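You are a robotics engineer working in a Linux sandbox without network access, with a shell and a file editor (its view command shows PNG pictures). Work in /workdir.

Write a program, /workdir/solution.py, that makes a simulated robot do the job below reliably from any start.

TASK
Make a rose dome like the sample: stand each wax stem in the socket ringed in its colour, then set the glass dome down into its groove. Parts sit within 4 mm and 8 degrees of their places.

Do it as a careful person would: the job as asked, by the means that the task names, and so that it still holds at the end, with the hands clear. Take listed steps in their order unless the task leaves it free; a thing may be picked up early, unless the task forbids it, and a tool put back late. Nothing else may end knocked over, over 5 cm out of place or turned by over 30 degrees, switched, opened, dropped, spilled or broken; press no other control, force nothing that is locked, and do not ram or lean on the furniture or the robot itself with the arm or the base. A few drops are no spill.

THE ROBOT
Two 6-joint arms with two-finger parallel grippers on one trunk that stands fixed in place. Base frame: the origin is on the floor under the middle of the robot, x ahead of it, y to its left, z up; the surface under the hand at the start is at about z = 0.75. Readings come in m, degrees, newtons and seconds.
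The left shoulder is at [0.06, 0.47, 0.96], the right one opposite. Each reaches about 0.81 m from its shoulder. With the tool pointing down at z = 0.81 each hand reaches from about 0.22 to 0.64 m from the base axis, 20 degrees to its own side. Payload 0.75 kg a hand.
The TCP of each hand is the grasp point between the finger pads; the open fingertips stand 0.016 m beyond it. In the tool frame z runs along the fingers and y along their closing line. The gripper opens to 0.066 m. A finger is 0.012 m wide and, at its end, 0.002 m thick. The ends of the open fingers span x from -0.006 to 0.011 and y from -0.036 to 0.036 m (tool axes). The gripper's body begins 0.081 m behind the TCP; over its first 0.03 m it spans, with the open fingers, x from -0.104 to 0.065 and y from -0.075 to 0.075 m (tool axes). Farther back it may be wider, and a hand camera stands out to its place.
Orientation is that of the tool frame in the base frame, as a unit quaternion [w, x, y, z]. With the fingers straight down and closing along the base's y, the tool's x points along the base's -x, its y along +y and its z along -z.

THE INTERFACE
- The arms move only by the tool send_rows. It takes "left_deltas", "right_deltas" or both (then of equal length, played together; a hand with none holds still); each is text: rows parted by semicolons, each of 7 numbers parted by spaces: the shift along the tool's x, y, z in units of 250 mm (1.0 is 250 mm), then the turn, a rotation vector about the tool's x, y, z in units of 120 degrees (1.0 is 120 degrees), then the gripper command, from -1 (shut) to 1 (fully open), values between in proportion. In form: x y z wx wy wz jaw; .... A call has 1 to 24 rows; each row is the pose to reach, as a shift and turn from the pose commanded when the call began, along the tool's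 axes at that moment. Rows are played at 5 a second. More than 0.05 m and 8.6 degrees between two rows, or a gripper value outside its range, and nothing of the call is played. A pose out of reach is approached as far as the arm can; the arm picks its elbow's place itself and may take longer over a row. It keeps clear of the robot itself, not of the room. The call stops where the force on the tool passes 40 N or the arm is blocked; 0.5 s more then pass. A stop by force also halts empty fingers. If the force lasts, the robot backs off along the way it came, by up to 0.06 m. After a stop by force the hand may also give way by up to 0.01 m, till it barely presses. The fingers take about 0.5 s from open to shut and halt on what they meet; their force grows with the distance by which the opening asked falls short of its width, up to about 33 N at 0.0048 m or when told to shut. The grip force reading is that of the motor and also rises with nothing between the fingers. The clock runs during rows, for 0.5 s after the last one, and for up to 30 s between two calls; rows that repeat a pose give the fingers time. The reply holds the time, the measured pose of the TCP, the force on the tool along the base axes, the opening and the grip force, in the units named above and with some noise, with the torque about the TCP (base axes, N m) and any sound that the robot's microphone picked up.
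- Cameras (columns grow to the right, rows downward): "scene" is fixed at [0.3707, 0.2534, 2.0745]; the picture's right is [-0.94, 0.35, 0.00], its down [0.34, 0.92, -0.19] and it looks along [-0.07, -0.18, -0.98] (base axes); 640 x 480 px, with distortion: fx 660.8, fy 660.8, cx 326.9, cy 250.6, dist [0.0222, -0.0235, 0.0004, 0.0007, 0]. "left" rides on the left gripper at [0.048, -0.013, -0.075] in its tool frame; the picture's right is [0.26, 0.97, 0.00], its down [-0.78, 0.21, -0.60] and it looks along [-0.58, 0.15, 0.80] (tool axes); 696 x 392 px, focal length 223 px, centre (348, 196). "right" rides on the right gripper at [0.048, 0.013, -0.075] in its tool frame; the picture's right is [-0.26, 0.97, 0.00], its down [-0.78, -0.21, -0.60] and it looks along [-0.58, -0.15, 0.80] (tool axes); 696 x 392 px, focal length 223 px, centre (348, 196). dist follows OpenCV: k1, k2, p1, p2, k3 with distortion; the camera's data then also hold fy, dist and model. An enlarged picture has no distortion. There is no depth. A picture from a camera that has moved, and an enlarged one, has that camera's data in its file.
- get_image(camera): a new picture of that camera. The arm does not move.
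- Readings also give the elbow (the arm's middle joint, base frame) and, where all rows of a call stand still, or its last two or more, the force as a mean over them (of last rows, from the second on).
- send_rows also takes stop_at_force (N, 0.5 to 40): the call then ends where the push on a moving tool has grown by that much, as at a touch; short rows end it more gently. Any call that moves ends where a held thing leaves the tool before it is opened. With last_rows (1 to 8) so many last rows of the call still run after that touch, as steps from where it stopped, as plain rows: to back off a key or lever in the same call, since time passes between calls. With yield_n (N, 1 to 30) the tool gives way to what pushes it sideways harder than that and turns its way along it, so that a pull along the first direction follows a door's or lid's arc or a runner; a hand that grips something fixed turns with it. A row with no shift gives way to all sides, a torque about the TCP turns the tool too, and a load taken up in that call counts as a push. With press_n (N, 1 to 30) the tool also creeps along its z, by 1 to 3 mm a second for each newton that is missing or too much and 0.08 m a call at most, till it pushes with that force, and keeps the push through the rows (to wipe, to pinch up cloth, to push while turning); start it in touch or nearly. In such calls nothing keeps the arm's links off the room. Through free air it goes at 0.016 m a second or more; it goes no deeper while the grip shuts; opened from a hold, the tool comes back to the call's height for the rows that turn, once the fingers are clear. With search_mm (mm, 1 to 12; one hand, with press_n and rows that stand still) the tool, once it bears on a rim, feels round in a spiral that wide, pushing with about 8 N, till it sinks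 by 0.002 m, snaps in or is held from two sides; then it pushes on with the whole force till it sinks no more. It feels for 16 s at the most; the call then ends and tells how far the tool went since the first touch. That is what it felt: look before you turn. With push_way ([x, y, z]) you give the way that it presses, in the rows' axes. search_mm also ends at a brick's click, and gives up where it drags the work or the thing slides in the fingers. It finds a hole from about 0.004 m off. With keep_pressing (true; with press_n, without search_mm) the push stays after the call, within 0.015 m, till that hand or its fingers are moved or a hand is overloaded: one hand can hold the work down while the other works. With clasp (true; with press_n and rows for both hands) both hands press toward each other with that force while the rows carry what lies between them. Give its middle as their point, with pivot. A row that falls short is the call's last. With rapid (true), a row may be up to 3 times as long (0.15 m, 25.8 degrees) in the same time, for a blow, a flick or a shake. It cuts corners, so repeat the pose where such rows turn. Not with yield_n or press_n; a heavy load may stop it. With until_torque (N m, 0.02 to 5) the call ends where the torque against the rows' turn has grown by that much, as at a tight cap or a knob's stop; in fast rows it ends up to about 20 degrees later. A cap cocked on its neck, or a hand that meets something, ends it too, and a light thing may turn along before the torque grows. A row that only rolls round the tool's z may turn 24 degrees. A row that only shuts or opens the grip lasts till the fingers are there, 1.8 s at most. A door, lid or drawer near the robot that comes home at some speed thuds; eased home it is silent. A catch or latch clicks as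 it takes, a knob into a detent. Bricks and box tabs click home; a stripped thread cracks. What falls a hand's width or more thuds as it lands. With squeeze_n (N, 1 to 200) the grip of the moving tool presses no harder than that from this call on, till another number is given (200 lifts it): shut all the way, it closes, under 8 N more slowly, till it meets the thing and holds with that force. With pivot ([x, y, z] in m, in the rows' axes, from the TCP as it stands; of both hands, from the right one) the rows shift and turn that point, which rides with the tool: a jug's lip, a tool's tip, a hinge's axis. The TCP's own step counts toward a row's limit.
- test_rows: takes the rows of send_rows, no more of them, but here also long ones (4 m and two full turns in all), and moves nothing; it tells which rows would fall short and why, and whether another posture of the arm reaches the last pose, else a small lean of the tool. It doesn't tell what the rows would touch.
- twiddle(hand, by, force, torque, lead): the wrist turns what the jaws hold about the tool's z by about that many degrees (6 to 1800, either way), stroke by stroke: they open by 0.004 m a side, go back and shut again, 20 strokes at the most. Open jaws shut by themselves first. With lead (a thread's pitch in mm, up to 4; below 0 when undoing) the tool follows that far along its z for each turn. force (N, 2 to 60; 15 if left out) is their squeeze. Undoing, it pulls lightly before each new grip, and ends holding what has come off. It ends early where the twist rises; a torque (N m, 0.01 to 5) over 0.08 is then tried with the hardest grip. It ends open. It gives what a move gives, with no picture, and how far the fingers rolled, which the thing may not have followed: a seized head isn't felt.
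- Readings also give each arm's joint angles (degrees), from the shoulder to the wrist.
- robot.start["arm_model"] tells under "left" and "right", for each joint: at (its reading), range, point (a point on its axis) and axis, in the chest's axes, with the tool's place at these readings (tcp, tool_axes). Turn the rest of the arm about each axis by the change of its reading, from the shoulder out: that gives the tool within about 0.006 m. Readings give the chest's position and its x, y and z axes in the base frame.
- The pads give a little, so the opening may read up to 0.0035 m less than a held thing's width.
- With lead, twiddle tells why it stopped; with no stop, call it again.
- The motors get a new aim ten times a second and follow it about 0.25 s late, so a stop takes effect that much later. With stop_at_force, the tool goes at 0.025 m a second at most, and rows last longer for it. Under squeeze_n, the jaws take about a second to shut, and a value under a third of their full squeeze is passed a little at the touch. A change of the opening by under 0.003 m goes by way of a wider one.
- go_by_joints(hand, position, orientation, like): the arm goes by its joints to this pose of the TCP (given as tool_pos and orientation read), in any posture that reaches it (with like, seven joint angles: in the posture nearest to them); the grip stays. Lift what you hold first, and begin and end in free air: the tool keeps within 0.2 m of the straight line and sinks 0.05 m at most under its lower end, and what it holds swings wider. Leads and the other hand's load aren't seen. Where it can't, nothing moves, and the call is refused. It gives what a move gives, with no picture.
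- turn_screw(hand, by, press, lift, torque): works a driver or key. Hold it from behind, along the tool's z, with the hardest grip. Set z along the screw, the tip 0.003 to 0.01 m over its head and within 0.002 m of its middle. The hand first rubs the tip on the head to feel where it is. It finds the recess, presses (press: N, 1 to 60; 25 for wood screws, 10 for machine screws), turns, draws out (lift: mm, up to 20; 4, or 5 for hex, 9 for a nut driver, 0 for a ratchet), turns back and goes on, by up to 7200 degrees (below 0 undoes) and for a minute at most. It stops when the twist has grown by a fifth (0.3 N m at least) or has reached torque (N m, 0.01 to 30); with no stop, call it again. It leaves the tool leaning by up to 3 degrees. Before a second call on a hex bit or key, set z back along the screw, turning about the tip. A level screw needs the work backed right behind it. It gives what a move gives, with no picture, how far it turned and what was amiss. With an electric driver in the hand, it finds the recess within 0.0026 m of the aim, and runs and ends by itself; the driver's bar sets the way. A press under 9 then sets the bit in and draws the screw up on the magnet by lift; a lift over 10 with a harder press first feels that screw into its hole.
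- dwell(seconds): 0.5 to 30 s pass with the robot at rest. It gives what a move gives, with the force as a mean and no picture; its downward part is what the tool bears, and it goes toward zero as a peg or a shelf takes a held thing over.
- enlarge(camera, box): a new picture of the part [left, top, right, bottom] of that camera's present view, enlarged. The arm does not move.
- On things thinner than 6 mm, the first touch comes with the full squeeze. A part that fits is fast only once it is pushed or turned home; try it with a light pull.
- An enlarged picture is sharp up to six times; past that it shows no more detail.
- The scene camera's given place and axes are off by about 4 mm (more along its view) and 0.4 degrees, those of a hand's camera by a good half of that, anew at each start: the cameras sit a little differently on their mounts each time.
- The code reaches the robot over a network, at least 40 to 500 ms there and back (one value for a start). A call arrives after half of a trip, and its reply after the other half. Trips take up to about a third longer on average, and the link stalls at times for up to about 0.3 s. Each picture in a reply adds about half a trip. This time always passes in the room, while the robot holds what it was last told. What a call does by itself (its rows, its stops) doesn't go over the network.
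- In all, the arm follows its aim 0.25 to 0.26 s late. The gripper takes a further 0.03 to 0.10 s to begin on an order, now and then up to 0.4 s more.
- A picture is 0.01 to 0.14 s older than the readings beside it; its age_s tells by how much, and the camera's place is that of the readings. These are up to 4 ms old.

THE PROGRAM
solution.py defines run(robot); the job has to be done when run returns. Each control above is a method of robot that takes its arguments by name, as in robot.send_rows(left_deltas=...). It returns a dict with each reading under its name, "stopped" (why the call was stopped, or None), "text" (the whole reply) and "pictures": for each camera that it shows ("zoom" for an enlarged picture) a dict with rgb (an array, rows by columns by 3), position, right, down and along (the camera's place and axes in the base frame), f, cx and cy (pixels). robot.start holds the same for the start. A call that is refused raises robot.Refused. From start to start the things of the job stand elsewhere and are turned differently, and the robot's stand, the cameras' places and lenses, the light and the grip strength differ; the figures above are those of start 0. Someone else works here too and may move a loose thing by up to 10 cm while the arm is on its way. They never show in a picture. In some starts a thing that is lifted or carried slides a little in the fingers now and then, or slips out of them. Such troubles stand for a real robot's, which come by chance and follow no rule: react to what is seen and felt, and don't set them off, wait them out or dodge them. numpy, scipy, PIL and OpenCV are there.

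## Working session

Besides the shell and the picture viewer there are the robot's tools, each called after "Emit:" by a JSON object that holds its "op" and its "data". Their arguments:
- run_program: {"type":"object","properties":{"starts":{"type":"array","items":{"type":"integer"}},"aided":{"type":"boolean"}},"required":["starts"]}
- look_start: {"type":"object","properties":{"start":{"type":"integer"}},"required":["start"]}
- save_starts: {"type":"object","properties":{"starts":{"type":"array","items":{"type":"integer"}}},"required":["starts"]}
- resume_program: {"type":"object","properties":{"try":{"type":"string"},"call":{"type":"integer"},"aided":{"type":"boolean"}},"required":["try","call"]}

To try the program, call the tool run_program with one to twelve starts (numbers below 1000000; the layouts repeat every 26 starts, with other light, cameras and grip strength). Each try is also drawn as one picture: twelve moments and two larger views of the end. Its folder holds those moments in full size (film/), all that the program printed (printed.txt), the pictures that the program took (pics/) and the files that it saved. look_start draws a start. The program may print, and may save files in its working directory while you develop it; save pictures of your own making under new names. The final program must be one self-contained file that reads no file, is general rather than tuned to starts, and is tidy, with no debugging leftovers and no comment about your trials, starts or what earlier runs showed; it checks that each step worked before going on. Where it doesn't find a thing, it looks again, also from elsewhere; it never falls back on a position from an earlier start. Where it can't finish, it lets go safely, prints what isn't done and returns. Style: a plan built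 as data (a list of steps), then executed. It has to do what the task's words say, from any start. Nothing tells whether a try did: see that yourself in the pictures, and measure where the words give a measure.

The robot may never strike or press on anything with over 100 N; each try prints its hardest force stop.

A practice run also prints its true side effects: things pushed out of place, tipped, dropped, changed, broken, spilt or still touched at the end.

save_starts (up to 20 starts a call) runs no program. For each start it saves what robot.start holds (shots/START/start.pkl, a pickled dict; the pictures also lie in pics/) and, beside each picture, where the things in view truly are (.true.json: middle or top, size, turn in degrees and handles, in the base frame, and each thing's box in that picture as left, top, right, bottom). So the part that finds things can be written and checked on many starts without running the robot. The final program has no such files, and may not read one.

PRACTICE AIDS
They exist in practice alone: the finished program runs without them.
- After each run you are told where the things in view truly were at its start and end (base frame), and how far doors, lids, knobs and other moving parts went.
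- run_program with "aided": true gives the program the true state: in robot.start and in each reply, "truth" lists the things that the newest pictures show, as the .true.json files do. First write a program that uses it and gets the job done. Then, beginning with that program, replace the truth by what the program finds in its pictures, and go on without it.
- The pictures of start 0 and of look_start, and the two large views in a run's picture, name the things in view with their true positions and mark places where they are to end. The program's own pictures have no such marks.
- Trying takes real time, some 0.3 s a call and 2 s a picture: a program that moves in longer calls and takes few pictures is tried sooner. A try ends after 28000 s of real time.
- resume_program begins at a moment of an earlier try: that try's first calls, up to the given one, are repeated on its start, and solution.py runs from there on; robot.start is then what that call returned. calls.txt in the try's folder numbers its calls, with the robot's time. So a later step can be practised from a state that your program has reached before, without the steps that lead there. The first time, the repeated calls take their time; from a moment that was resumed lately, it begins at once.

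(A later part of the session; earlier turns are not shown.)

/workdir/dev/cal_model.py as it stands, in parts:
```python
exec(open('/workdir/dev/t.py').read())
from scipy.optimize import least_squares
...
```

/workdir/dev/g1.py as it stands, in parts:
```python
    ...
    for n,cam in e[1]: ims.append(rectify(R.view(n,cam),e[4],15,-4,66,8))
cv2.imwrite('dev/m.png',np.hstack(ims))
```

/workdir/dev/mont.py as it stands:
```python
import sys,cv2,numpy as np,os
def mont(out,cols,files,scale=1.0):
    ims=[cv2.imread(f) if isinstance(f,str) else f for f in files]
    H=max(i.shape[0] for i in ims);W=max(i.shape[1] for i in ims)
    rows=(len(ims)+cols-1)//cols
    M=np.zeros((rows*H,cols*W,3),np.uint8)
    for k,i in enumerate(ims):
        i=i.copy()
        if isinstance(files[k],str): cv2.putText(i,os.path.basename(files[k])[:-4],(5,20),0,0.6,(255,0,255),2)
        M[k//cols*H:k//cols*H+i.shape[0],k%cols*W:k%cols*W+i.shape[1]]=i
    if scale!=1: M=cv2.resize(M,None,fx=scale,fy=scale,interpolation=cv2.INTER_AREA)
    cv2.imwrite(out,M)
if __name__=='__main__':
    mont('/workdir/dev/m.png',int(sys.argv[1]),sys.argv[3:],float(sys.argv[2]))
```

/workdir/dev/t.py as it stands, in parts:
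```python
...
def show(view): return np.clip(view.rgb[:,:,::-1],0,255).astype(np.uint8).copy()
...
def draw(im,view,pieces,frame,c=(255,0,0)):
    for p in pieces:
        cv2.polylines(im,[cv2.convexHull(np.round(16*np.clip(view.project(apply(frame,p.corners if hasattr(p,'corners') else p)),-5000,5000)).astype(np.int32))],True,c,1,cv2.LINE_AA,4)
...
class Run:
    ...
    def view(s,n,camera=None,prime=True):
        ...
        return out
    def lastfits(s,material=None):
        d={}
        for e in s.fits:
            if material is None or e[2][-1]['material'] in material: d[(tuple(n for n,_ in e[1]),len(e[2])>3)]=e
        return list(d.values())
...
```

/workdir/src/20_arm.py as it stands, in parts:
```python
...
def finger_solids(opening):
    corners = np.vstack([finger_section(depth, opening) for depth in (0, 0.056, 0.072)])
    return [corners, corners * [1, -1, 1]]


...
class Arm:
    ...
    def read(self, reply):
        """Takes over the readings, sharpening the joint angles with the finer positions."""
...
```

Emit:
{"op": "run_program", "data": {"starts": [0,1,6,12,13,14,18,22], "aided": true}}

```text
start 0: the program ran to its end; ended at 1025 s after 718 calls; force stops 0; side effects: rd yellow is still touched; picture: runs/017_start0/film.png
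truly, at the start (base frame, m): yellow wax rose stem middle [0.356, -0.127, 0.759], turned -51.0 degrees; pink wax rose stem middle [0.541, 0.234, 0.759], turned -103.0 degrees; red wax rose stem middle [0.315, 0.259, 0.758], turned -53.0 degrees; green leaf sprig middle [0.308, 0.124, 0.756], turned -14.0 degrees; green leaf sprig middle [0.334, -0.032, 0.756], turned -17.0 degrees; green leaf sprig middle [0.345, 0.019, 0.756], turned 133.0 degrees; glass dome middle [0.491, -0.17, 0.833], turned 146.0 degrees; walnut plinth middle [0.445, -0.02, 0.764], turned -90.0 degrees; finished sample middle [0.439, -0.365, 0.838], turned -90.0 degrees; drying block middle [0.41, 0.175, 0.762], turned -90.0 degrees; warming plate cord middle [0.649, -0.24, 0.757]
truly, at the end (base frame, m): yellow wax rose stem middle [0.432, -0.006, 0.823], turned 36.0 degrees; pink wax rose stem middle [0.433, -0.038, 0.806], turned 37.0 degrees; red wax rose stem middle [0.466, -0.02, 0.817], turned 98.0 degrees; green leaf sprig middle [0.459, -0.042, 0.791], turned 46.0 degrees; green leaf sprig middle [0.458, 0.006, 0.791], turned 80.0 degrees; green leaf sprig middle [0.419, -0.021, 0.791], turned -28.0 degrees; glass dome middle [0.491, -0.17, 0.833], turned 146.0 degrees; walnut plinth middle [0.444, -0.02, 0.764], turned -90.0 degrees; drying block middle [0.41, 0.175, 0.762], turned -90.0 degrees; finished sample middle [0.439, -0.365, 0.838], turned -90.0 degrees; fan button middle [0.754, 0.041, 0.779], slid to -0.0 (shut 0.0, open 0.002); warming plate cord middle [0.649, -0.24, 0.757]; blue hand fan middle [0.775, 0.047, 0.768], turned -74.0 degrees; warming plate middle [0.738, 0.263, 0.804], turned -88.0 degrees; fan rotor middle [0.823, 0.061, 0.768], turned to 0.0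 degrees (shut 0.0, open 360.0)
truly, parts that move: fan button slides from 0 (shut) to 2 (open) mm: -0 at the start, -0 to -0 on the way, -0 at the end; fan rotor turns from 0 (shut) to 360 (open) degrees: 0 at the start, 0 to 0 on the way, 0 at the end; dial turns from 0 (shut) to 355 (open) degrees: 0 at the start, 0 to 0 on the way, 0 at the end; hot plate knob turns from 0 (shut) to 240 (open) degrees: 0 at the start, 0 to 0 on the way, 0 at the end; top drawer unit drawer slides from 0 (shut) to 535 (open) mm: 0 at the start, 0 to 0 on the way, 0 at the end; sprung tweezer leaf turns from 0 (shut) to 6 (open) degrees: -0 at the start, -0 to -0 on the way, -0 at the end
the left sprig does not stand in its socket
the right sprig does not stand in its socket
the red rose does not stand in its socket
the pink rose does not stand in its socket
the front sprig does not stand in its socket
yellow rose: the yellow stem is not to be seen in the fingers
yellow rose: the yellow stem is not to be seen in the fingers
yellow rose: the yellow stem is not to be seen in the fingers
real 1204 s, cpu 225 s

start 1: the program ran to its end; ended at 1163 s after 848 calls; force stops 0; side effects: rd yellow is still touched; picture: runs/017_start1/film.png
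truly, at the start (base frame, m): yellow wax rose stem middle [0.458, 0.083, 0.759], turned -1.0 degrees; pink wax rose stem middle [0.281, 0.015, 0.759], turned -67.0 degrees; red wax rose stem middle [0.525, 0.021, 0.759], turned 15.0 degrees; green leaf sprig middle [0.261, 0.15, 0.756], turned -38.0 degrees; green leaf sprig middle [0.459, 0.136, 0.756], turned 138.0 degrees; green leaf sprig middle [0.435, 0.362, 0.756], turned 152.0 degrees; glass dome middle [0.491, -0.226, 0.833], turned -95.0 degrees; drying block middle [0.36, 0.175, 0.762], turned -90.0 degrees; walnut plinth middle [0.395, -0.02, 0.764], turned -90.0 degrees; finished sample middle [0.389, -0.365, 0.838], turned -90.0 degrees; warming plate middle [0.688, 0.263, 0.804], turned -88.0 degrees; fan button middle [0.704, 0.041, 0.779], slid to -0.0 (shut 0.0, open 0.002); warming plate cord middle [0.599, -0.24, 0.757]; blue hand fan middle [0.725, 0.047, 0.768], turned -74.0 degrees; fan rotor middle [0.773, 0.061, 0.768], turned to 0.0 degrees (shut 0.0, open 360.0)
truly, at the end (base frame, m): yellow wax rose stem middle [0.356, 0.039, 0.858], turned -15.0 degrees; pink wax rose stem middle [0.385, -0.039, 0.806], turned 137.0 degrees; red wax rose stem middle [0.411, -0.021, 0.817], turned -29.0 degrees; green leaf sprig middle [0.368, -0.022, 0.791], turned 6.0 degrees; green leaf sprig middle [0.406, 0.005, 0.791], turned 36.0 degrees; green leaf sprig middle [0.409, -0.044, 0.791], turned -5.0 degrees; glass dome middle [0.491, -0.226, 0.833], turned -95.0 degrees; walnut plinth middle [0.392, -0.021, 0.764], turned -87.0 degrees; drying block middle [0.36, 0.175, 0.762], turned -90.0 degrees; finished sample middle [0.389, -0.365, 0.838], turned -90.0 degrees; fan button middle [0.704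, 0.041, 0.779], slid to -0.0 (shut 0.0, open 0.002); blue hand fan middle [0.725, 0.047, 0.768], turned -74.0 degrees; warming plate cord middle [0.599, -0.24, 0.757]; warming plate middle [0.688, 0.263, 0.804], turned -88.0 degrees; fan rotor middle [0.773, 0.061, 0.768], turned to 0.0 degrees (shut 0.0, open 360.0)
truly, parts that move: fan button slides from 0 (shut) to 2 (open) mm: -0 at the start, -0 to -0 on the way, -0 at the end; fan rotor turns from 0 (shut) to 360 (open) degrees: 0 at the start, 0 to 0 on the way, 0 at the end; dial turns from 0 (shut) to 355 (open) degrees: 0 at the start, 0 to 0 on the way, 0 at the end; top drawer unit drawer slides from 0 (shut) to 535 (open) mm: 0 at the start, 0 to 0 on the way, 0 at the end; wick case lid turns from 0 (shut) to 125 (open) degrees: -0 at the start, -0 to -0 on the way, -0 at the end
the right sprig does not stand in its socket
left sprig: the fingers did not close on the green stem as they should
the left sprig does not stand in its socket
the front sprig does not stand in its socket
the pink rose does not stand in its socket
the red rose does not stand in its socket
yellow rose: the yellow stem is not to be seen in the fingers
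yellow rose: the yellow stem is not to be seen in the fingers
yellow rose: the left wrist would have to flip
real 1325 s, cpu 232 s

start 6: the program ran to its end; ended at 1004 s after 770 calls; force stops 0; side effects: rd yellow is still touched; picture: runs/017_start6/film.png
truly, at the start (base frame, m): yellow wax rose stem middle [0.245, 0.211, 0.759], turned 159.0 degrees; pink wax rose stem middle [0.279, 0.345, 0.759], turned 102.0 degrees; red wax rose stem middle [0.516, 0.163, 0.759], turned -80.0 degrees; green leaf sprig middle [0.454, 0.291, 0.756], turned 5.0 degrees; green leaf sprig middle [0.382, 0.313, 0.756], turned -72.0 degrees; green leaf sprig middle [0.551, 0.066, 0.756], turned -103.0 degrees; glass dome middle [0.374, -0.187, 0.833], turned -94.0 degrees; walnut plinth middle [0.395, -0.02, 0.764], turned -90.0 degrees; drying block middle [0.36, 0.175, 0.762], turned -90.0 degrees; finished sample middle [0.389, -0.365, 0.838], turned -90.0 degrees; warming plate cord middle [0.599, -0.24, 0.757]; warming plate middle [0.688, 0.263, 0.804], turned -88.0 degrees; fan button middle [0.704, 0.041, 0.779], slid to -0.0 (shut 0.0, open 0.002)
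truly, at the end (base frame, m): yellow wax rose stem middle [0.381, -0.006, 0.825], turned 18.0 degrees; pink wax rose stem middle [0.385, -0.038, 0.806], turned 48.0 degrees; red wax rose stem middle [0.417, -0.02, 0.817], turned 80.0 degrees; green leaf sprig middle [0.411, -0.043, 0.791], turned 9.0 degrees; green leaf sprig middle [0.406, 0.003, 0.791], turned -178.0 degrees; green leaf sprig middle [0.367, -0.022, 0.791], turned -123.0 degrees; glass dome middle [0.374, -0.187, 0.833], turned -94.0 degrees; walnut plinth middle [0.395, -0.02, 0.764], turned -89.0 degrees; drying block middle [0.36, 0.175, 0.762], turned -90.0 degrees; finished sample middle [0.389, -0.365, 0.838], turned -90.0 degrees; fan button middle [0.704, 0.041, 0.779], slid to -0.0 (shut 0.0, open 0.002); warming plate cord middle [0.599, -0.24, 0.757]; blue hand fan middle [0.725, 0.047, 0.768], turned -74.0 degrees; warming plate middle [0.688, 0.263, 0.804], turned -88.0 degrees; fan rotor middle [0.773, 0.061, 0.768], turned to 0.0 degrees (shut 0.0, open 360.0)
truly, parts that move: fan button slides from 0 (shut) to 2 (open) mm: -0 at the start, -0 to -0 on the way, -0 at the end; fan rotor turns from 0 (shut) to 360 (open) degrees: 0 at the start, 0 to 0 on the way, 0 at the end; dial turns from 0 (shut) to 355 (open) degrees: 0 at the start, 0 to 0 on the way, 0 at the end; sprung tweezer leaf turns from 0 (shut) to 6 (open) degrees: -0 at the start, -0 to -0 on the way, -0 at the end; wick case lid turns from 0 (shut) to 125 (open) degrees: -0 at the start, -0 to -0 on the way, -0 at the end
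the right sprig does not stand in its socket
the left sprig does not stand in its socket
the red rose does not stand in its socket
the pink rose does not stand in its socket
front sprig: the green stem has shifted in the fingers
the front sprig does not stand in its socket
yellow rose: the yellow stem is not to be seen in the fingers
yellow rose: the yellow stem is not to be seen in the fingers
yellow rose: the yellow stem is not to be seen in the fingers
real 1222 s, cpu 209 s

start 12: the program ran to its end; ended at 924 s after 722 calls; force stops 0; side effects: rd yellow is still touched; picture: runs/017_start12/film.png
truly, at the start (base frame, m): yellow wax rose stem middle [0.387, 0.342, 0.759], turned -130.0 degrees; pink wax rose stem middle [0.606, 0.104, 0.759], turned 2.0 degrees; red wax rose stem middle [0.382, -0.02, 0.759], turned -175.0 degrees; green leaf sprig middle [0.36, 0.246, 0.756], turned -31.0 degrees; green leaf sprig middle [0.446, 0.405, 0.756], turned -15.0 degrees; green leaf sprig middle [0.397, 0.106, 0.756], turned -107.0 degrees; glass dome middle [0.505, -0.134, 0.833], turned -167.0 degrees; walnut plinth middle [0.495, 0.03, 0.764], turned -90.0 degrees; finished sample middle [0.489, -0.315, 0.838], turned -90.0 degrees; drying block middle [0.46, 0.225, 0.762], turned -90.0 degrees; warming plate cord middle [0.699, -0.19, 0.757]
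truly, at the end (base frame, m): yellow wax rose stem middle [0.486, 0.047, 0.822], turned -14.0 degrees; pink wax rose stem middle [0.485, 0.011, 0.806], turned 25.0 degrees; red wax rose stem middle [0.515, 0.03, 0.817], turned -168.0 degrees; green leaf sprig middle [0.469, 0.028, 0.791], turned -76.0 degrees; green leaf sprig middle [0.51, 0.006, 0.791], turned -47.0 degrees; green leaf sprig middle [0.51, 0.053, 0.791], turned -16.0 degrees; glass dome middle [0.425, -0.154, 0.833], turned -167.0 degrees; walnut plinth middle [0.495, 0.03, 0.764], turned -90.0 degrees; drying block middle [0.46, 0.225, 0.762], turned -90.0 degrees; fan button middle [0.804, 0.091, 0.779], slid to -0.0 (shut 0.0, open 0.002); warming plate cord middle [0.699, -0.19, 0.757]; blue hand fan middle [0.825, 0.097, 0.768], turned -74.0 degrees; finished sample middle [0.489, -0.315, 0.838], turned -90.0 degrees; warming plate middle [0.788, 0.313, 0.804], turned -88.0 degrees; fan rotor middle [0.873, 0.111, 0.768], turned to 0.0 degrees (shut 0.0, open 360.0)
truly, parts that move: fan button slides from 0 (shut) to 2 (open) mm: -0 at the start, -0 to -0 on the way, -0 at the end; dial turns from 0 (shut) to 355 (open) degrees: 0 at the start, 0 to 0 on the way, 0 at the end; fan rotor turns from 0 (shut) to 360 (open) degrees: 0 at the start, 0 to 0 on the way, 0 at the end; top drawer unit drawer slides from 0 (shut) to 535 (open) mm: 0 at the start, 0 to 0 on the way, 0 at the end; sprung tweezer leaf turns from 0 (shut) to 6 (open) degrees: -0 at the start, -0 to -0 on the way, -0 at the end
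the left sprig does not stand in its socket
the right sprig does not stand in its socket
the red rose does not stand in its socket
the pink rose does not stand in its socket
the front sprig does not stand in its socket
yellow rose: the yellow stem is not to be seen in the fingers
yellow rose: the yellow stem is not to be seen in the fingers
yellow rose: the yellow stem is not to be seen in the fingers
real 1088 s, cpu 171 s

start 13: the program ran to its end; ended at 1425 s after 1014 calls; force stops 0; side effects: none; picture: runs/017_start13/film.png
truly, at the start (base frame, m): yellow wax rose stem middle [0.26, -0.071, 0.759], turned 101.0 degrees; pink wax rose stem middle [0.497, 0.298, 0.759], turned 166.0 degrees; red wax rose stem middle [0.434, -0.125, 0.759], turned -92.0 degrees; green leaf sprig middle [0.266, 0.11, 0.756], turned 1.0 degrees; green leaf sprig middle [0.283, 0.035, 0.756], turned -100.0 degrees; green leaf sprig middle [0.483, 0.074, 0.756], turned -1.0 degrees; glass dome middle [0.508, -0.234, 0.833], turned 175.0 degrees; finished sample middle [0.389, -0.365, 0.838], turned -90.0 degrees; walnut plinth middle [0.395, -0.02, 0.764], turned -90.0 degrees; drying block middle [0.36, 0.175, 0.762], turned -90.0 degrees; warming plate cord middle [0.599, -0.24, 0.757]; dial middle [0.7, -0.39, 0.798], turned to 0.0 degrees (shut 0.0, open 355.0); kitchen timer middle [0.7, -0.39, 0.767], turned -90.0 degrees; warming plate plug middle [0.674, -0.558, 0.807], turned -90.0 degrees; fan button middle [0.704, 0.041, 0.779], slid to -0.0 (shut 0.0, open 0.002)
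truly, at the end (base frame, m): yellow wax rose stem middle [0.383, -0.009, 0.795], turned -14.0 degrees; pink wax rose stem middle [0.383, -0.043, 0.806], turned 137.0 degrees; red wax rose stem middle [0.412, -0.026, 0.817], turned -127.0 degrees; green leaf sprig middle [0.408, -0.005, 0.791], turned -79.0 degrees; green leaf sprig middle [0.408, -0.047, 0.791], turned 98.0 degrees; green leaf sprig middle [0.369, -0.026, 0.791], turned 16.0 degrees; glass dome middle [0.395, -0.026, 0.843], turned 176.0 degrees; finished sample middle [0.389, -0.365, 0.838], turned -90.0 degrees
truly, parts that move: dial turns from 0 (shut) to 355 (open) degrees: 0 at the start, 0 to 0 on the way, 0 at the end; fan button slides from 0 (shut) to 2 (open) mm: -0 at the start, -0 to -0 on the way, -0 at the end; fan rotor turns from 0 (shut) to 360 (open) degrees: 0 at the start, 0 to 0 on the way, 0 at the end; top drawer unit drawer slides from 0 (shut) to 535 (open) mm: 0 at the start, 0 to 0 on the way, 0 at the end; wick case lid turns from 0 (shut) to 125 (open) degrees: -0 at the start, -0 to -0 on the way, -0 at the end
the left sprig does not stand in its socket
the right sprig does not stand in its socket
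the front sprig does not stand in its socket
the pink rose does not stand in its socket
the red rose does not stand in its socket
the yellow rose does not stand in its socket
   dome at [  2.8   4.9 -13. ]
cover: the plinth is not where it was seen
   dome at [  1.8  -0.2 -16.6]
cover: the plinth is not where it was seen
   dome at [  1.1   1.5 -16.3]
cover: the plinth is not where it was seen
real 1539 s, cpu 247 s

start 14: the program ran to its end; ended at 877 s after 661 calls; force stops 0; side effects: none; picture: runs/017_start14/film.png
truly, at the start (base frame, m): yellow wax rose stem middle [0.372, 0.173, 0.759], turned 17.0 degrees; pink wax rose stem middle [0.438, 0.353, 0.759], turned -2.0 degrees; red wax rose stem middle [0.608, 0.114, 0.759], turned -153.0 degrees; green leaf sprig middle [0.378, -0.003, 0.756], turned -21.0 degrees; green leaf sprig middle [0.567, 0.265, 0.756], turned 145.0 degrees; green leaf sprig middle [0.349, 0.286, 0.756], turned -76.0 degrees; glass dome middle [0.448, -0.194, 0.833], turned 55.0 degrees; drying block middle [0.46, 0.175, 0.762], turned -90.0 degrees; walnut plinth middle [0.495, -0.02, 0.764], turned -90.0 degrees
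truly, at the end (base frame, m): yellow wax rose stem middle [0.486, -0.006, 0.795], turned 60.0 degrees; pink wax rose stem middle [0.485, -0.039, 0.806], turned 70.0 degrees; red wax rose stem middle [0.517, -0.023, 0.817], turned 73.0 degrees; green leaf sprig middle [0.51, -0.048, 0.791], turned -87.0 degrees; green leaf sprig middle [0.511, 0.001, 0.791], turned 17.0 degrees; green leaf sprig middle [0.469, -0.025, 0.791], turned -104.0 degrees; glass dome middle [0.448, -0.194, 0.833], turned 55.0 degrees
truly, parts that move: fan button slides from 0 (shut) to 2 (open) mm: -0 at the start, -0 to -0 on the way, -0 at the end; fan rotor turns from 0 (shut) to 360 (open) degrees: 0 at the start, 0 to 0 on the way, 0 at the end; dial turns from 0 (shut) to 355 (open) degrees: 0 at the start, 0 to 0 on the way, 0 at the end; top drawer unit drawer slides from 0 (shut) to 535 (open) mm: 0 at the start, 0 to 0 on the way, 0 at the end; wick case lid turns from 0 (shut) to 125 (open) degrees: -0 at the start, -0 to -0 on the way, -0 at the end; sprung tweezer leaf turns from 0 (shut) to 6 (open) degrees: -0 at the start, -0 to -0 on the way, -0 at the end
the right sprig does not stand in its socket
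the left sprig does not stand in its socket
the red rose does not stand in its socket
the pink rose does not stand in its socket
the front sprig does not stand in its socket
yellow rose: the yellow stem is not to be seen in the fingers
the yellow rose does not stand in its socket
inspect: the plinth is not where it was seen
inspect: the plinth is not where it was seen
inspect: the plinth is not where it was seen
real 1059 s, cpu 158 s

start 18: the program ran to its end; ended at 1018 s after 742 calls; force stops 0; side effects: rd yellow is still touched; picture: runs/017_start18/film.png
truly, at the start (base frame, m): yellow wax rose stem middle [0.33, -0.034, 0.759], turned 117.0 degrees; pink wax rose stem middle [0.543, -0.094, 0.759], turned 171.0 degrees; red wax rose stem middle [0.533, 0.233, 0.759], turned 26.0 degrees; green leaf sprig middle [0.331, 0.129, 0.756], turned 139.0 degrees; green leaf sprig middle [0.308, 0.235, 0.756], turned 29.0 degrees; green leaf sprig middle [0.316, 0.052, 0.756], turned -14.0 degrees; glass dome middle [0.36, -0.213, 0.833], turned -26.0 degrees; walnut plinth middle [0.445, -0.02, 0.764], turned -90.0 degrees; drying block middle [0.41, 0.175, 0.762], turned -90.0 degrees; finished sample middle [0.439, -0.365, 0.838], turned -90.0 degrees; warming plate cord middle [0.649, -0.24, 0.757]
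truly, at the end (base frame, m): yellow wax rose stem middle [0.435, -0.001, 0.822], turned 44.0 degrees; pink wax rose stem middle [0.435, -0.037, 0.806], turned 113.0 degrees; red wax rose stem middle [0.465, -0.021, 0.817], turned 58.0 degrees; green leaf sprig middle [0.419, -0.021, 0.791], turned -58.0 degrees; green leaf sprig middle [0.458, 0.002, 0.791], turned -80.0 degrees; green leaf sprig middle [0.46, -0.044, 0.791], turned -44.0 degrees; glass dome middle [0.36, -0.213, 0.833], turned -26.0 degrees; walnut plinth middle [0.445, -0.02, 0.764], turned -90.0 degrees; drying block middle [0.41, 0.175, 0.762], turned -90.0 degrees; finished sample middle [0.439, -0.365, 0.838], turned -90.0 degrees; warming plate cord middle [0.649, -0.24, 0.757]; blue hand fan middle [0.775, 0.047, 0.768], turned -74.0 degrees; warming plate middle [0.738, 0.263, 0.804], turned -88.0 degrees; fan rotor middle [0.823, 0.061, 0.768], turned to 0.0 degrees (shut 0.0, open 360.0)
truly, parts that move: fan rotor turns from 0 (shut) to 360 (open) degrees: 0 at the start, 0 to 0 on the way, 0 at the end; sprung tweezer leaf turns from 0 (shut) to 6 (open) degrees: -0 at the start, -0 to -0 on the way, -0 at the end; hot plate knob turns from 0 (shut) to 240 (open) degrees: 0 at the start, 0 to 0 on the way, 0 at the end; dial turns from 0 (shut) to 355 (open) degrees: 0 at the start, 0 to 0 on the way, 0 at the end; top drawer unit drawer slides from 0 (shut) to 535 (open) mm: 0 at the start, 0 to 0 on the way, 0 at the end; fan button slides from 0 (shut) to 2 (open) mm: -0 at the start, -0 to -0 on the way, -0 at the end; wick case lid turns from 0 (shut) to 125 (open) degrees: -0 at the start, -0 to -0 on the way, -0 at the end
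the right sprig does not stand in its socket
the left sprig does not stand in its socket
the red rose does not stand in its socket
the pink rose does not stand in its socket
the front sprig does not stand in its socket
yellow rose: the yellow stem is not to be seen in the fingers
yellow rose: the yellow stem is not to be seen in the fingers
yellow rose: the yellow stem is not to be seen in the fingers
real 1256 s, cpu 226 s

start 22: the program ran to its end; ended at 962 s after 644 calls; force stops 0; side effects: rd yellow is still touched; picture: runs/017_start22/film.png
truly, at the start (base frame, m): yellow wax rose stem middle [0.325, 0.342, 0.759], turned 80.0 degrees; pink wax rose stem middle [0.531, 0.113, 0.759], turned -16.0 degrees; red wax rose stem middle [0.266, 0.2, 0.759], turned -158.0 degrees; green leaf sprig middle [0.27, 0.018, 0.756], turned -2.0 degrees; green leaf sprig middle [0.483, 0.328, 0.756], turned -107.0 degrees; green leaf sprig middle [0.332, -0.119, 0.756], turned -149.0 degrees; glass dome middle [0.488, -0.176, 0.833], turned -97.0 degrees; walnut plinth middle [0.395, -0.02, 0.764], turned -90.0 degrees; drying block middle [0.36, 0.175, 0.762], turned -90.0 degrees; finished sample middle [0.389, -0.365, 0.838], turned -90.0 degrees; warming plate cord middle [0.599, -0.24, 0.757]; warming plate middle [0.688, 0.263, 0.804], turned -88.0 degrees; fan button middle [0.704, 0.041, 0.779], slid to -0.0 (shut 0.0, open 0.002); blue hand fan middle [0.725, 0.047, 0.768], turned -74.0 degrees
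truly, at the end (base frame, m): yellow wax rose stem middle [0.384, -0.004, 0.822], turned 16.0 degrees; pink wax rose stem middle [0.516, 0.12, 0.759], turned 123.0 degrees; red wax rose stem middle [0.414, -0.02, 0.817], turned -49.0 degrees; green leaf sprig middle [0.37, -0.021, 0.791], turned -11.0 degrees; green leaf sprig middle [0.41, 0.002, 0.791], turned -47.0 degrees; green leaf sprig middle [0.41, -0.042, 0.791], turned 30.0 degrees; glass dome middle [0.488, -0.176, 0.833], turned -97.0 degrees; walnut plinth middle [0.395, -0.02, 0.764], turned -90.0 degrees; drying block middle [0.36, 0.175, 0.762], turned -90.0 degrees; finished sample middle [0.389, -0.365, 0.838], turned -90.0 degrees; fan button middle [0.704, 0.041, 0.779], slid to -0.0 (shut 0.0, open 0.002); warming plate cord middle [0.599, -0.24, 0.757]; blue hand fan middle [0.725, 0.047, 0.768], turned -74.0 degrees; warming plate middle [0.688, 0.263, 0.804], turned -88.0 degrees; fan rotor middle [0.773, 0.061, 0.768], turned to 0.0 degrees (shut 0.0, open 360.0)
truly, parts that move: fan button slides from 0 (shut) to 2 (open) mm: -0 at the start, -0 to -0 on the way, -0 at the end; fan rotor turns from 0 (shut) to 360 (open) degrees: 0 at the start, 0 to 0 on the way, 0 at the end; hot plate knob turns from 0 (shut) to 240 (open) degrees: 0 at the start, 0 to 0 on the way, 0 at the end; dial turns from 0 (shut) to 355 (open) degrees: 0 at the start, 0 to 0 on the way, 0 at the end; wick case lid turns from 0 (shut) to 125 (open) degrees: -0 at the start, -0 to -0 on the way, -0 at the end; sprung tweezer leaf turns from 0 (shut) to 6 (open) degrees: -0 at the start, -0 to -0 on the way, -0 at the end
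the right sprig does not stand in its socket
the left sprig does not stand in its socket
the red rose does not stand in its socket
front sprig: the fingers did not close on the green stem as they should
the front sprig does not stand in its socket
yellow rose: the yellow stem is not to be seen in the fingers
yellow rose: the yellow stem is not to be seen in the fingers
yellow rose: the yellow stem is not to be seen in the fingers
real 1129 s, cpu 171 s
```

```bash
cd /workdir; for s in 0 1 6 12 13 14 18 22; do echo "=== $s"; grep -B1 "not to be seen in the fingers" runs/017_start$s/trace.txt | grep measure | cut -c1-150; done; sed -n '/PLANT yellow/,$p' runs/017_start13/trace.txt | cut -c1-170 | head -90
```

```text
=== 0
[557 810]    measure yellow stem d [-2.3 -3.4  2.2] 2.8 z 39.8 [0.  0.7 0.4 0. ]
[626 911]    measure yellow stem d [-2.1 -3.   2.4] 1.7 z 40.7 [0.  0.5 0.2 0. ]
[704 1025]    measure yellow stem d [-1.7 -5.7 -0. ] 4.5 z 37.4 [0.2 0.8 0.9 0. ]
=== 1
[695 955]    measure yellow stem d [4.9 3.2 0.2] 1.4 z 37.6 [0.1 0.  0.  0. ]
[768 1065]    measure yellow stem d [ 0.8 -2.1  3. ] 3.8 z 41.0 [0.2 0.3 0.4 0. ]
=== 6
[585 776]    measure yellow stem d [ 1.2 -3.6 -1.9] 4.0 z 35.4 [0.  0.9 1.  0. ]
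[661 883]    measure yellow stem d [-1.  -2.8 -0.1] 1.9 z 37.0 [0.1 0.7 0.8 0. ]
[751 1004]    measure yellow stem d [-1.5 -0.9 -1.8] 2.3 z 37.7 [0.1 0.7 0.1 0. ]
=== 12
[565 729]    measure yellow stem d [-4.1 -4.4 -1.4] 6.8 z 35.7 [0.  1.  0.2 0. ]
[640 830]    measure yellow stem d [ 0.4  0.7 -3.1] 1.2 z 35.6 [0.  0.6 0.2 0. ]
[711 924]    measure yellow stem d [-2.4  0.6  1.2] 4.0 z 38.1 [0.  0.7 1.  0. ]
=== 13
=== 14
[505 676]    measure yellow stem d [ 2.6  1.1 -1.8] 2.7 z 36.7 [0.1 0.7 0.2 0. ]
=== 18
[585 811]    measure yellow stem d [-0.1 -1.2 -0.8] 2.5 z 37.5 [0.  0.8 1.  0. ]
[659 917]    measure yellow stem d [ 2.8  1.6 -2.9] 2.5 z 35.2 [0.  0.5 0.9 0. ]
[732 1018]    measure yellow stem d [ 2.2 -3.4 -2.3] 5.4 z 35.7 [0.2 0.9 0.9 0. ]
=== 22
[489 733]    measure yellow stem d [ 2.2  2.6 -0.9] 2.0 z 37.1 [0.2 0.3 0.8 0. ]
[561 847]    measure yellow stem d [ 3.3  1.9 -3.8] 3.1 z 32.8 [0.  0.8 1.  0. ]
[636 962]    measure yellow stem d [ 1.6 -2.  -1.4] 3.0 z 35.8 [0.  0.8 0.9 0. ]
[574 840] PLANT yellow rose
[586 852] survey [399.4 -19.9] dome [ 513.5 -236.8] [('y', 264, -70)]
[593 871]    measure yellow stem d [ 0.   0.1 -0.3] 2.2 z 1.7 [1.  0.7 1.  0.7]
[593 871]  pick yellow stem CARRY left cost 3.37 open 22 lean -70 place 25.5 bite 4.4 y 0.0 roll 10 q [  67   48   64   10   60 -109]
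[598 887]       glide [0.2 1.6 0.3] 
[599 888]       settle [ 0.4  0.1 -0.9] 
[600 890]       glide [1.4 1.  1.4] 
[604 896]       glide [-0.4  0.4 -0.5] 
[604 896]   held lean -70 place 26.7 bite 4.0 y 0.0 0.0027
[604 896] LAY_DOWN yellow rose
[608 903]       glide [ 1.4 -0.1  1.5] 
[612 909]       glide [-0.7 -0.8 -0.1] 
[621 916] survey [399.4 -19.9] dome [ 513.4 -236.8] [('y', 481, 110)]
[629 933]    measure yellow stem d [-0.6 -2.1 -0.9] 0.5 z 1.1 [1.  0.7 1.  0.7]
[629 933]  pick yellow stem direct left cost 1.53 open 22 lean 54 place 19.2 bite 3.3 y 0.0 roll 0 q [ 36  38  88  23  36 127]
[639 949]       glide [-1.5  2.  -1.4] 
[640 950]       settle [ 0.3 -1.1  0.7] 
[641 952]       glide [0.1 1.2 1.2] 
[645 958]       glide [-0.3  1.2 -0.8] 
[645 958]   held lean 54 place 19.8 bite 3.1 y 0.0 0.0027
[645 958] REFUSED go_by_joints it found no way there; nothing moved
[646 960] REFUSED go_by_joints it found no way there; nothing moved
[656 980]     plinth right [-1.1 -0.5  0.5] 0.1 [0.5 0.  1.  0.  1.  0.9 1. ]
[660 983]     plinth left [0.2 1.4 0.4] 0.1 [0.9 1.  0.4 1.  1.  0.9 0.7]
[662 985]    measure yellow stem d [-1.1 -1.3  2.3] 1.6 z 78.1 [1.  0.8 0.5 0. ]
[662 985]   sighted lean 53 place 17.3 bite 2.8 y -1.2 foot [-25.2  40.3  50.1] tilt [0.3 1.8]
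[663 988]       glide [-0.2  1.8 -0.3] foot [-0.3  1.8  9.7] tilt [ 0.2 -0.2]
[666 990]     plinth right [-0.1  0.2  0.6] 0.0 [0.8 0.  0.9 0.1 1.  1.  1. ]
[670 993]     plinth left [0.3 0.8 0.1] 0.0 [0.  0.8 0.5 1.  0.9 1.  0.6]
[672 995]    measure yellow stem d [-0.5  1.   6.1] 2.0 z 44.1 [0.4 0.2 0.6 0. ]
[672 995]   sighted lean 54 place 11.9 bite 3.8 y -0.9 foot [-0.2  1.4 16.1] tilt [ 2.1 -0.9]
[673 998]       glide [ 0.3 -0.4  2.2] foot [ 0.3 -0.4  5.2] tilt [-0.  0.]
[674 999]       settle [-0.3 -0.4  1. ] foot [-0.3 -0.4  4. ] tilt [-0.   0.1]
[675 1001]       glide [ 0.4 -1.3  4.7] foot [ 0.5 -1.4 -5.5] tilt [-0.1  0.3]
[679 1007]       glide [-0.7 -0.8  0.4] 
[680 1008]       glide [-0.5 -1.2  0.1] 
[683 1011]     plinth right [ 1.  -1.9  0.9] -0.6 [0.5 0.  0.9 0.  1.  1.  0.9]
[687 1014]     plinth left [0.8 0.1 0.1] 0.2 [0.  0.4 0.4 1.  0.4 1.  0.5]
[689 1015]    measure yellow stem d [-4.7  1.8  2. ] 1.1 z 12.0 [0. 0. 0. 0.]
[689 1015]   seat yellow stem None
[689 1015] INSPECT
[704 1033] survey [399.2 -22.1] dome [ 513.5 -236.8] []
[708 1040]     plinth left [0.8 0.9 0.6] 0.3 [0.  0.6 0.  1.  1.  0.  0.9]
[714 1047]     plinth left [ 1.   0.5 -0.5] 0.0 [0.  0.1 0.  0.1 0.6 0.  0.9]
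[722 1058]     plinth right [0.3 0.6 0.7] 0.4 [0.  0.  1.  0.6 1.  1.  1. ]
[727 1064]     plinth right [ 0.  -0.4  0.5] -0.1 [0.5 1.  0.9 0.  1.  1.  1. ]
[729 1065]    measure pink stem d [ 0.1 -0.6  0.5] 2.1 z 10.5 [0.7 0.7 1.  0.9 0.2 0.8 0.5 0.6]
[729 1065]   seat pink stem 0.4
[729 1065]    measure yellow stem d [-0.6 -0.9 -1.3] 1.1 z 8.7 [0.3 0.4 0.3 0.9 0.1 1.  0.3 0. ]
[729 1065]   seat yellow stem -1.3
[729 1065]    measure green stem d [ 0.5 -0.1 -0.2] 0.3 z 9.8 [0.1 0.7 0.2 0.9 0.  0.  0.  0.9]
[729 1065]   seat green stem -0.2
[729 1065]    measure red stem d [0.8 1.3 2.5] 2.9 z 12.5 [0.1 0.4 0.9 0.6 0.3 0.6 0.4 0.6]
[729 1065]   seat red stem 2.4
[729 1065]    measure green stem d [-2.4  1.1  2.6] 5.9 z 12.6 [0.  0.2 0.1 0.  0.3 0.5 0.1 0. ]
[729 1065]   seat green stem 2.4
[729 1065]    measure green stem d [-0.1  1.8 -0.7] 2.2 z 9.3 [0.  0.8 0.  0.  0.  0.6 0.1 0.7]
[729 1065]   seat green stem -0.7
[729 1065] COVER
[739 1077] survey [399.2 -22.1] dome [ 513.4 -236.8] []
[748 1091]    measure dome d [-2.6  1.7  1.1] 0.2 z 1.1 [0.8 0.6 0.9 0.4]
[748 1091]  pick dome direct right cost 0.00 open 66 lean -25 place 150.8 bite 9.6 y -0.0 roll 0 q [  36   13   95  -21   53 -135]
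[753 1098]       glide [-1.3  0.  -1.7] 
[754 1099]       settle [-0.3  0.2 -1. ] 
[755 1101]       glide [-0.1  0.9  0.9] 
[759 1108]       glide [-0.9 -1.3 -5.6] 
[759 1108]   held lean -25 place 151.6 bite 10.7 y -0.0 0.023
[760 1112]       glide [ 0.4 -0.8 -2.6] foot [ -0.6  -1.9 111.5] tilt [0.5 0.4]
[765 1123]     plinth left [ 0.9  0.3 -0.3] 1.0 [0.9 0.1 0.  0.1 0.  0.5 1. ]
[769 1126]   setback: the plinth is not where it was seen
[771 1127]    measure dome d [-0.3 -2.3 -1. ] 0.9 z 137.3 [0.7 0.  1.  0.9]
[771 1127]   sighted lean -25 place 153.2 bite 11.3 y -0.0 foot [ -1.5  -3.9 109.3] tilt [0.4 1.3]
[772 1129]       glide [-0.5  1.  -2.3] foot [ -1.    0.  105.7] tilt [0.2 0.4]
[774 1132]       settle [ 1.1 -0.2  0.3] foot [  1.2   0.5 108.3] tilt [-0.1 -0.3]
[777 1134]     plinth left [0.1 0.5 0.3] -0.6 [0.5 0.5 0.  1.  0.  1.  1. ]
[781 1137]   setback: the plinth is not where it was seen
[783 1139]    measure dome d [0.2 0.3 0.1] 0.1 z 139.8 [0.7 0.  1.  1. ]
[783 1139]   sighted lean -25 place 153.2 bite 11.3 y -0.0 foot [  2.3   1.3 111.8] tilt [-0.3 -0.7]
[784 1142]       glide [-0.2 -0.4 -3. ] foot [-1.  -0.4 57. ] tilt [0.3 0. ]
[786 1145]       settle [ 0.4  0.6 -1.2] foot [ 0.8  0.7 58.8] tilt [-0.2 -0. ]
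[789 1147]     plinth left [ 0.2 -0.1  0.1] -0.1 [0.6 0.6 0.4 1.  0.  1.  1. ]
[793 1150]   setback: the plinth is not where it was seen
[795 1152]    measure dome d [-0.2  0.8  0.4] 0.4 z 88.6 [0.8 0.  1.  1. ]
[795 1152]   sighted lean -25 place 153.1 bite 11.6 y 0.2 foot [ 0.3  2.  60.6] tilt [-0.2 -0.6]
[796 1155]       glide [-0.6  0.4 -1.1] foot [-0.4  0.9  2.9] tilt [-0.1 -0.2]
[796 1155]       settle [-0.6  0.4 -1.1] foot [-0.4  0.9  2.9] tilt [-0.1 -0.2]
[799 1157]     plinth left [0.1 0.1 0.1] -0.6 [0.  0.  0.  0.9 0.6 0.9 0.8]
[803 1160]   setback: the plinth is not where it was seen
[805 1162]    measure dome d [ 4.8 12.1  0.8] 7.8 z 29.1 [0.7 0.  1.  0.1]
[805 1162]   sighted lean -22 place 160.0 bite 18.6 y 8.4 foot [ 3.8 11.4  1.1] tilt [-2.7 -7.2]
```

```bash
cd /workdir && cat > dev/vv.py <<'E'
# vv.py cols scale [raw] [f] run:n,n ...
exec(open('/workdir/dev/t.py').read())
ims=[]
for arg in sys.argv[3:]:
    if ':' not in arg: continue
    run,ns=arg.split(':'); R=Run(run)
    for n in map(int,ns.split(',')):
        v=R.view(n); im=show(v); last={}
        for e in R.fits:
            for k,(m,cam) in enumerate(e[1]):
                if m==n: last[(e[2][0]['material'],e[2][-1]['material'],len(e[2])>3)]=(e,cam,k)
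        txt='%s %d %s'%(run[9:],n,v.name)
        if hasattr(v,'tip') and 'f' in sys.argv: draw(im,v,finger_solids(v.opening),v.tip,(0,0,255))
        if 'raw' not in sys.argv:
            for e,cam,k in last.values(): v.camera=cam; draw(im,v,[p['corners'] for p in e[2]],e[4]); txt+=' '+str(np.round(e[5][k][:2],1))
        cv2.putText(im,txt,(5,18),0,.55,(255,0,255),2); ims.append(im)
mont('dev/m.png',int(sys.argv[1]),ims,float(sys.argv[2]))
E
sed -n '/pick yellow stem direct/,$p' runs/017_start0/trace.txt | cut -c1-170 | head -18; python3 dev/vv.py 3 0.75 f 017_start0:556,557 017_start1:694,695 017_start6:584,585 017_start12:564,565 017_start22:488
```

```text
[520 755]  pick yellow stem direct left cost 1.59 open 22 lean 54 place 19.2 bite 2.8 y 0.0 roll 0 q [ 22  40  83  32  45 101]
[525 763]       glide [-1.5  1.2  0.5] 
[526 765]       settle [ 0.1 -0.   0.5] 
[527 766]       glide [0.1 1.8 1.2] 
[531 772]       glide [-0.5  0.6 -2.3] 
[531 772]   held lean 54 place 21.2 bite 3.2 y 0.0 0.0028
[533 775] REFUSED go_by_joints it found no way there; nothing moved
[541 795]     plinth right [-0.3 -0.2  0.1] 0.5 [0.  0.  1.  0.  1.  1.  0.8]
[545 798]     plinth left [-1.1  0.5  0.1] -0.2 [0.5 1.  1.  0.9 1.  1.  0.7]
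[547 800]    measure yellow stem d [ 1.7  2.6 -0.5] 4.8 z 69.6 [1.  0.8 0.1 0. ]
[547 800]   sighted lean 58 place 22.0 bite 3.5 y 1.5 foot [-17.7  49.2  41.6] tilt [-0.7 -5. ]
[548 803]       glide [ 0.2  1.6 -0.8] foot [0.1 1.7 9.2] tilt [ 0.1 -0.4]
[551 805]     plinth right [-0.2  0.1  0.3] -0.1 [0.  0.  1.  0.  1.  1.  0.8]
[555 808]     plinth left [-0.8  0.5 -0.3] -0.1 [0.  0.6 0.5 1.  1.  0.9 0.7]
[557 810]    measure yellow stem d [-2.3 -3.4  2.2] 2.8 z 39.8 [0.  0.7 0.4 0. ]
[557 810]   setback: the yellow stem is not to be seen in the fingers
[557 810] RECOVER
[565 822]       glide [-0.9  1.  -1.6] foot [-0.5  1.1 47.6] tilt [-0.2 -0.4]Traceback (most recent call last):
  File "/workdir/dev/vv.py", line 8, in <module>
    v=R.view(n); im=show(v); last={}
  File "<string>", line 39, in view
KeyError: 556
```

View /workdir/dev/m.png

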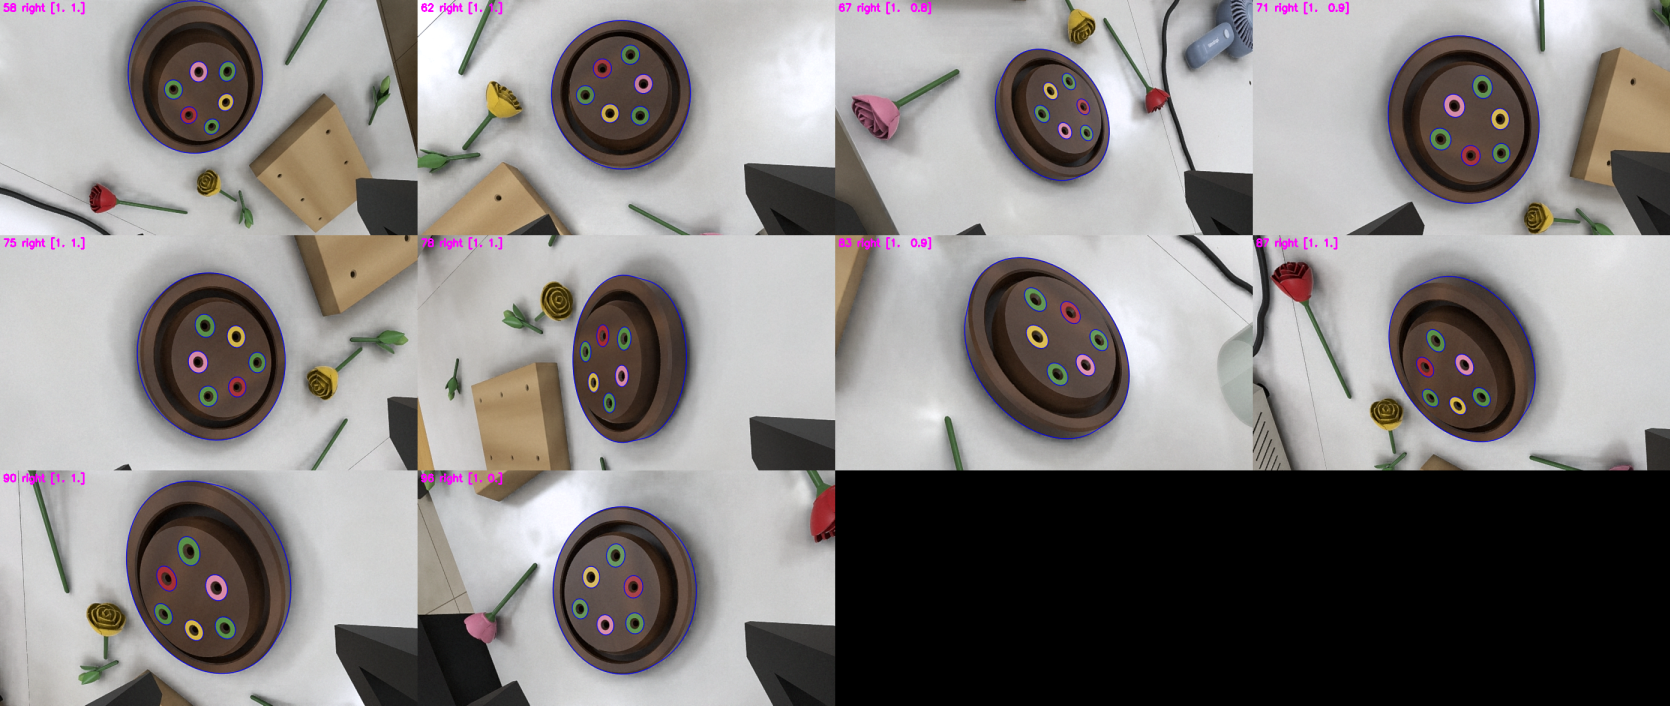

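```bash
cd /workdir && sed -i "s/    for n in map(int,ns.split(',')):/    for n in [n for r in ns.split(',') for n in range(int(r.split('-')[0]),int(r.split('-')[-1])+1) if n in R.views]:/" dev/vv.py && python3 dev/vv.py 3 0.8 f 017_start0:540-557 017_start6:580-585 017_start12:561
```

```text
(no output)
```

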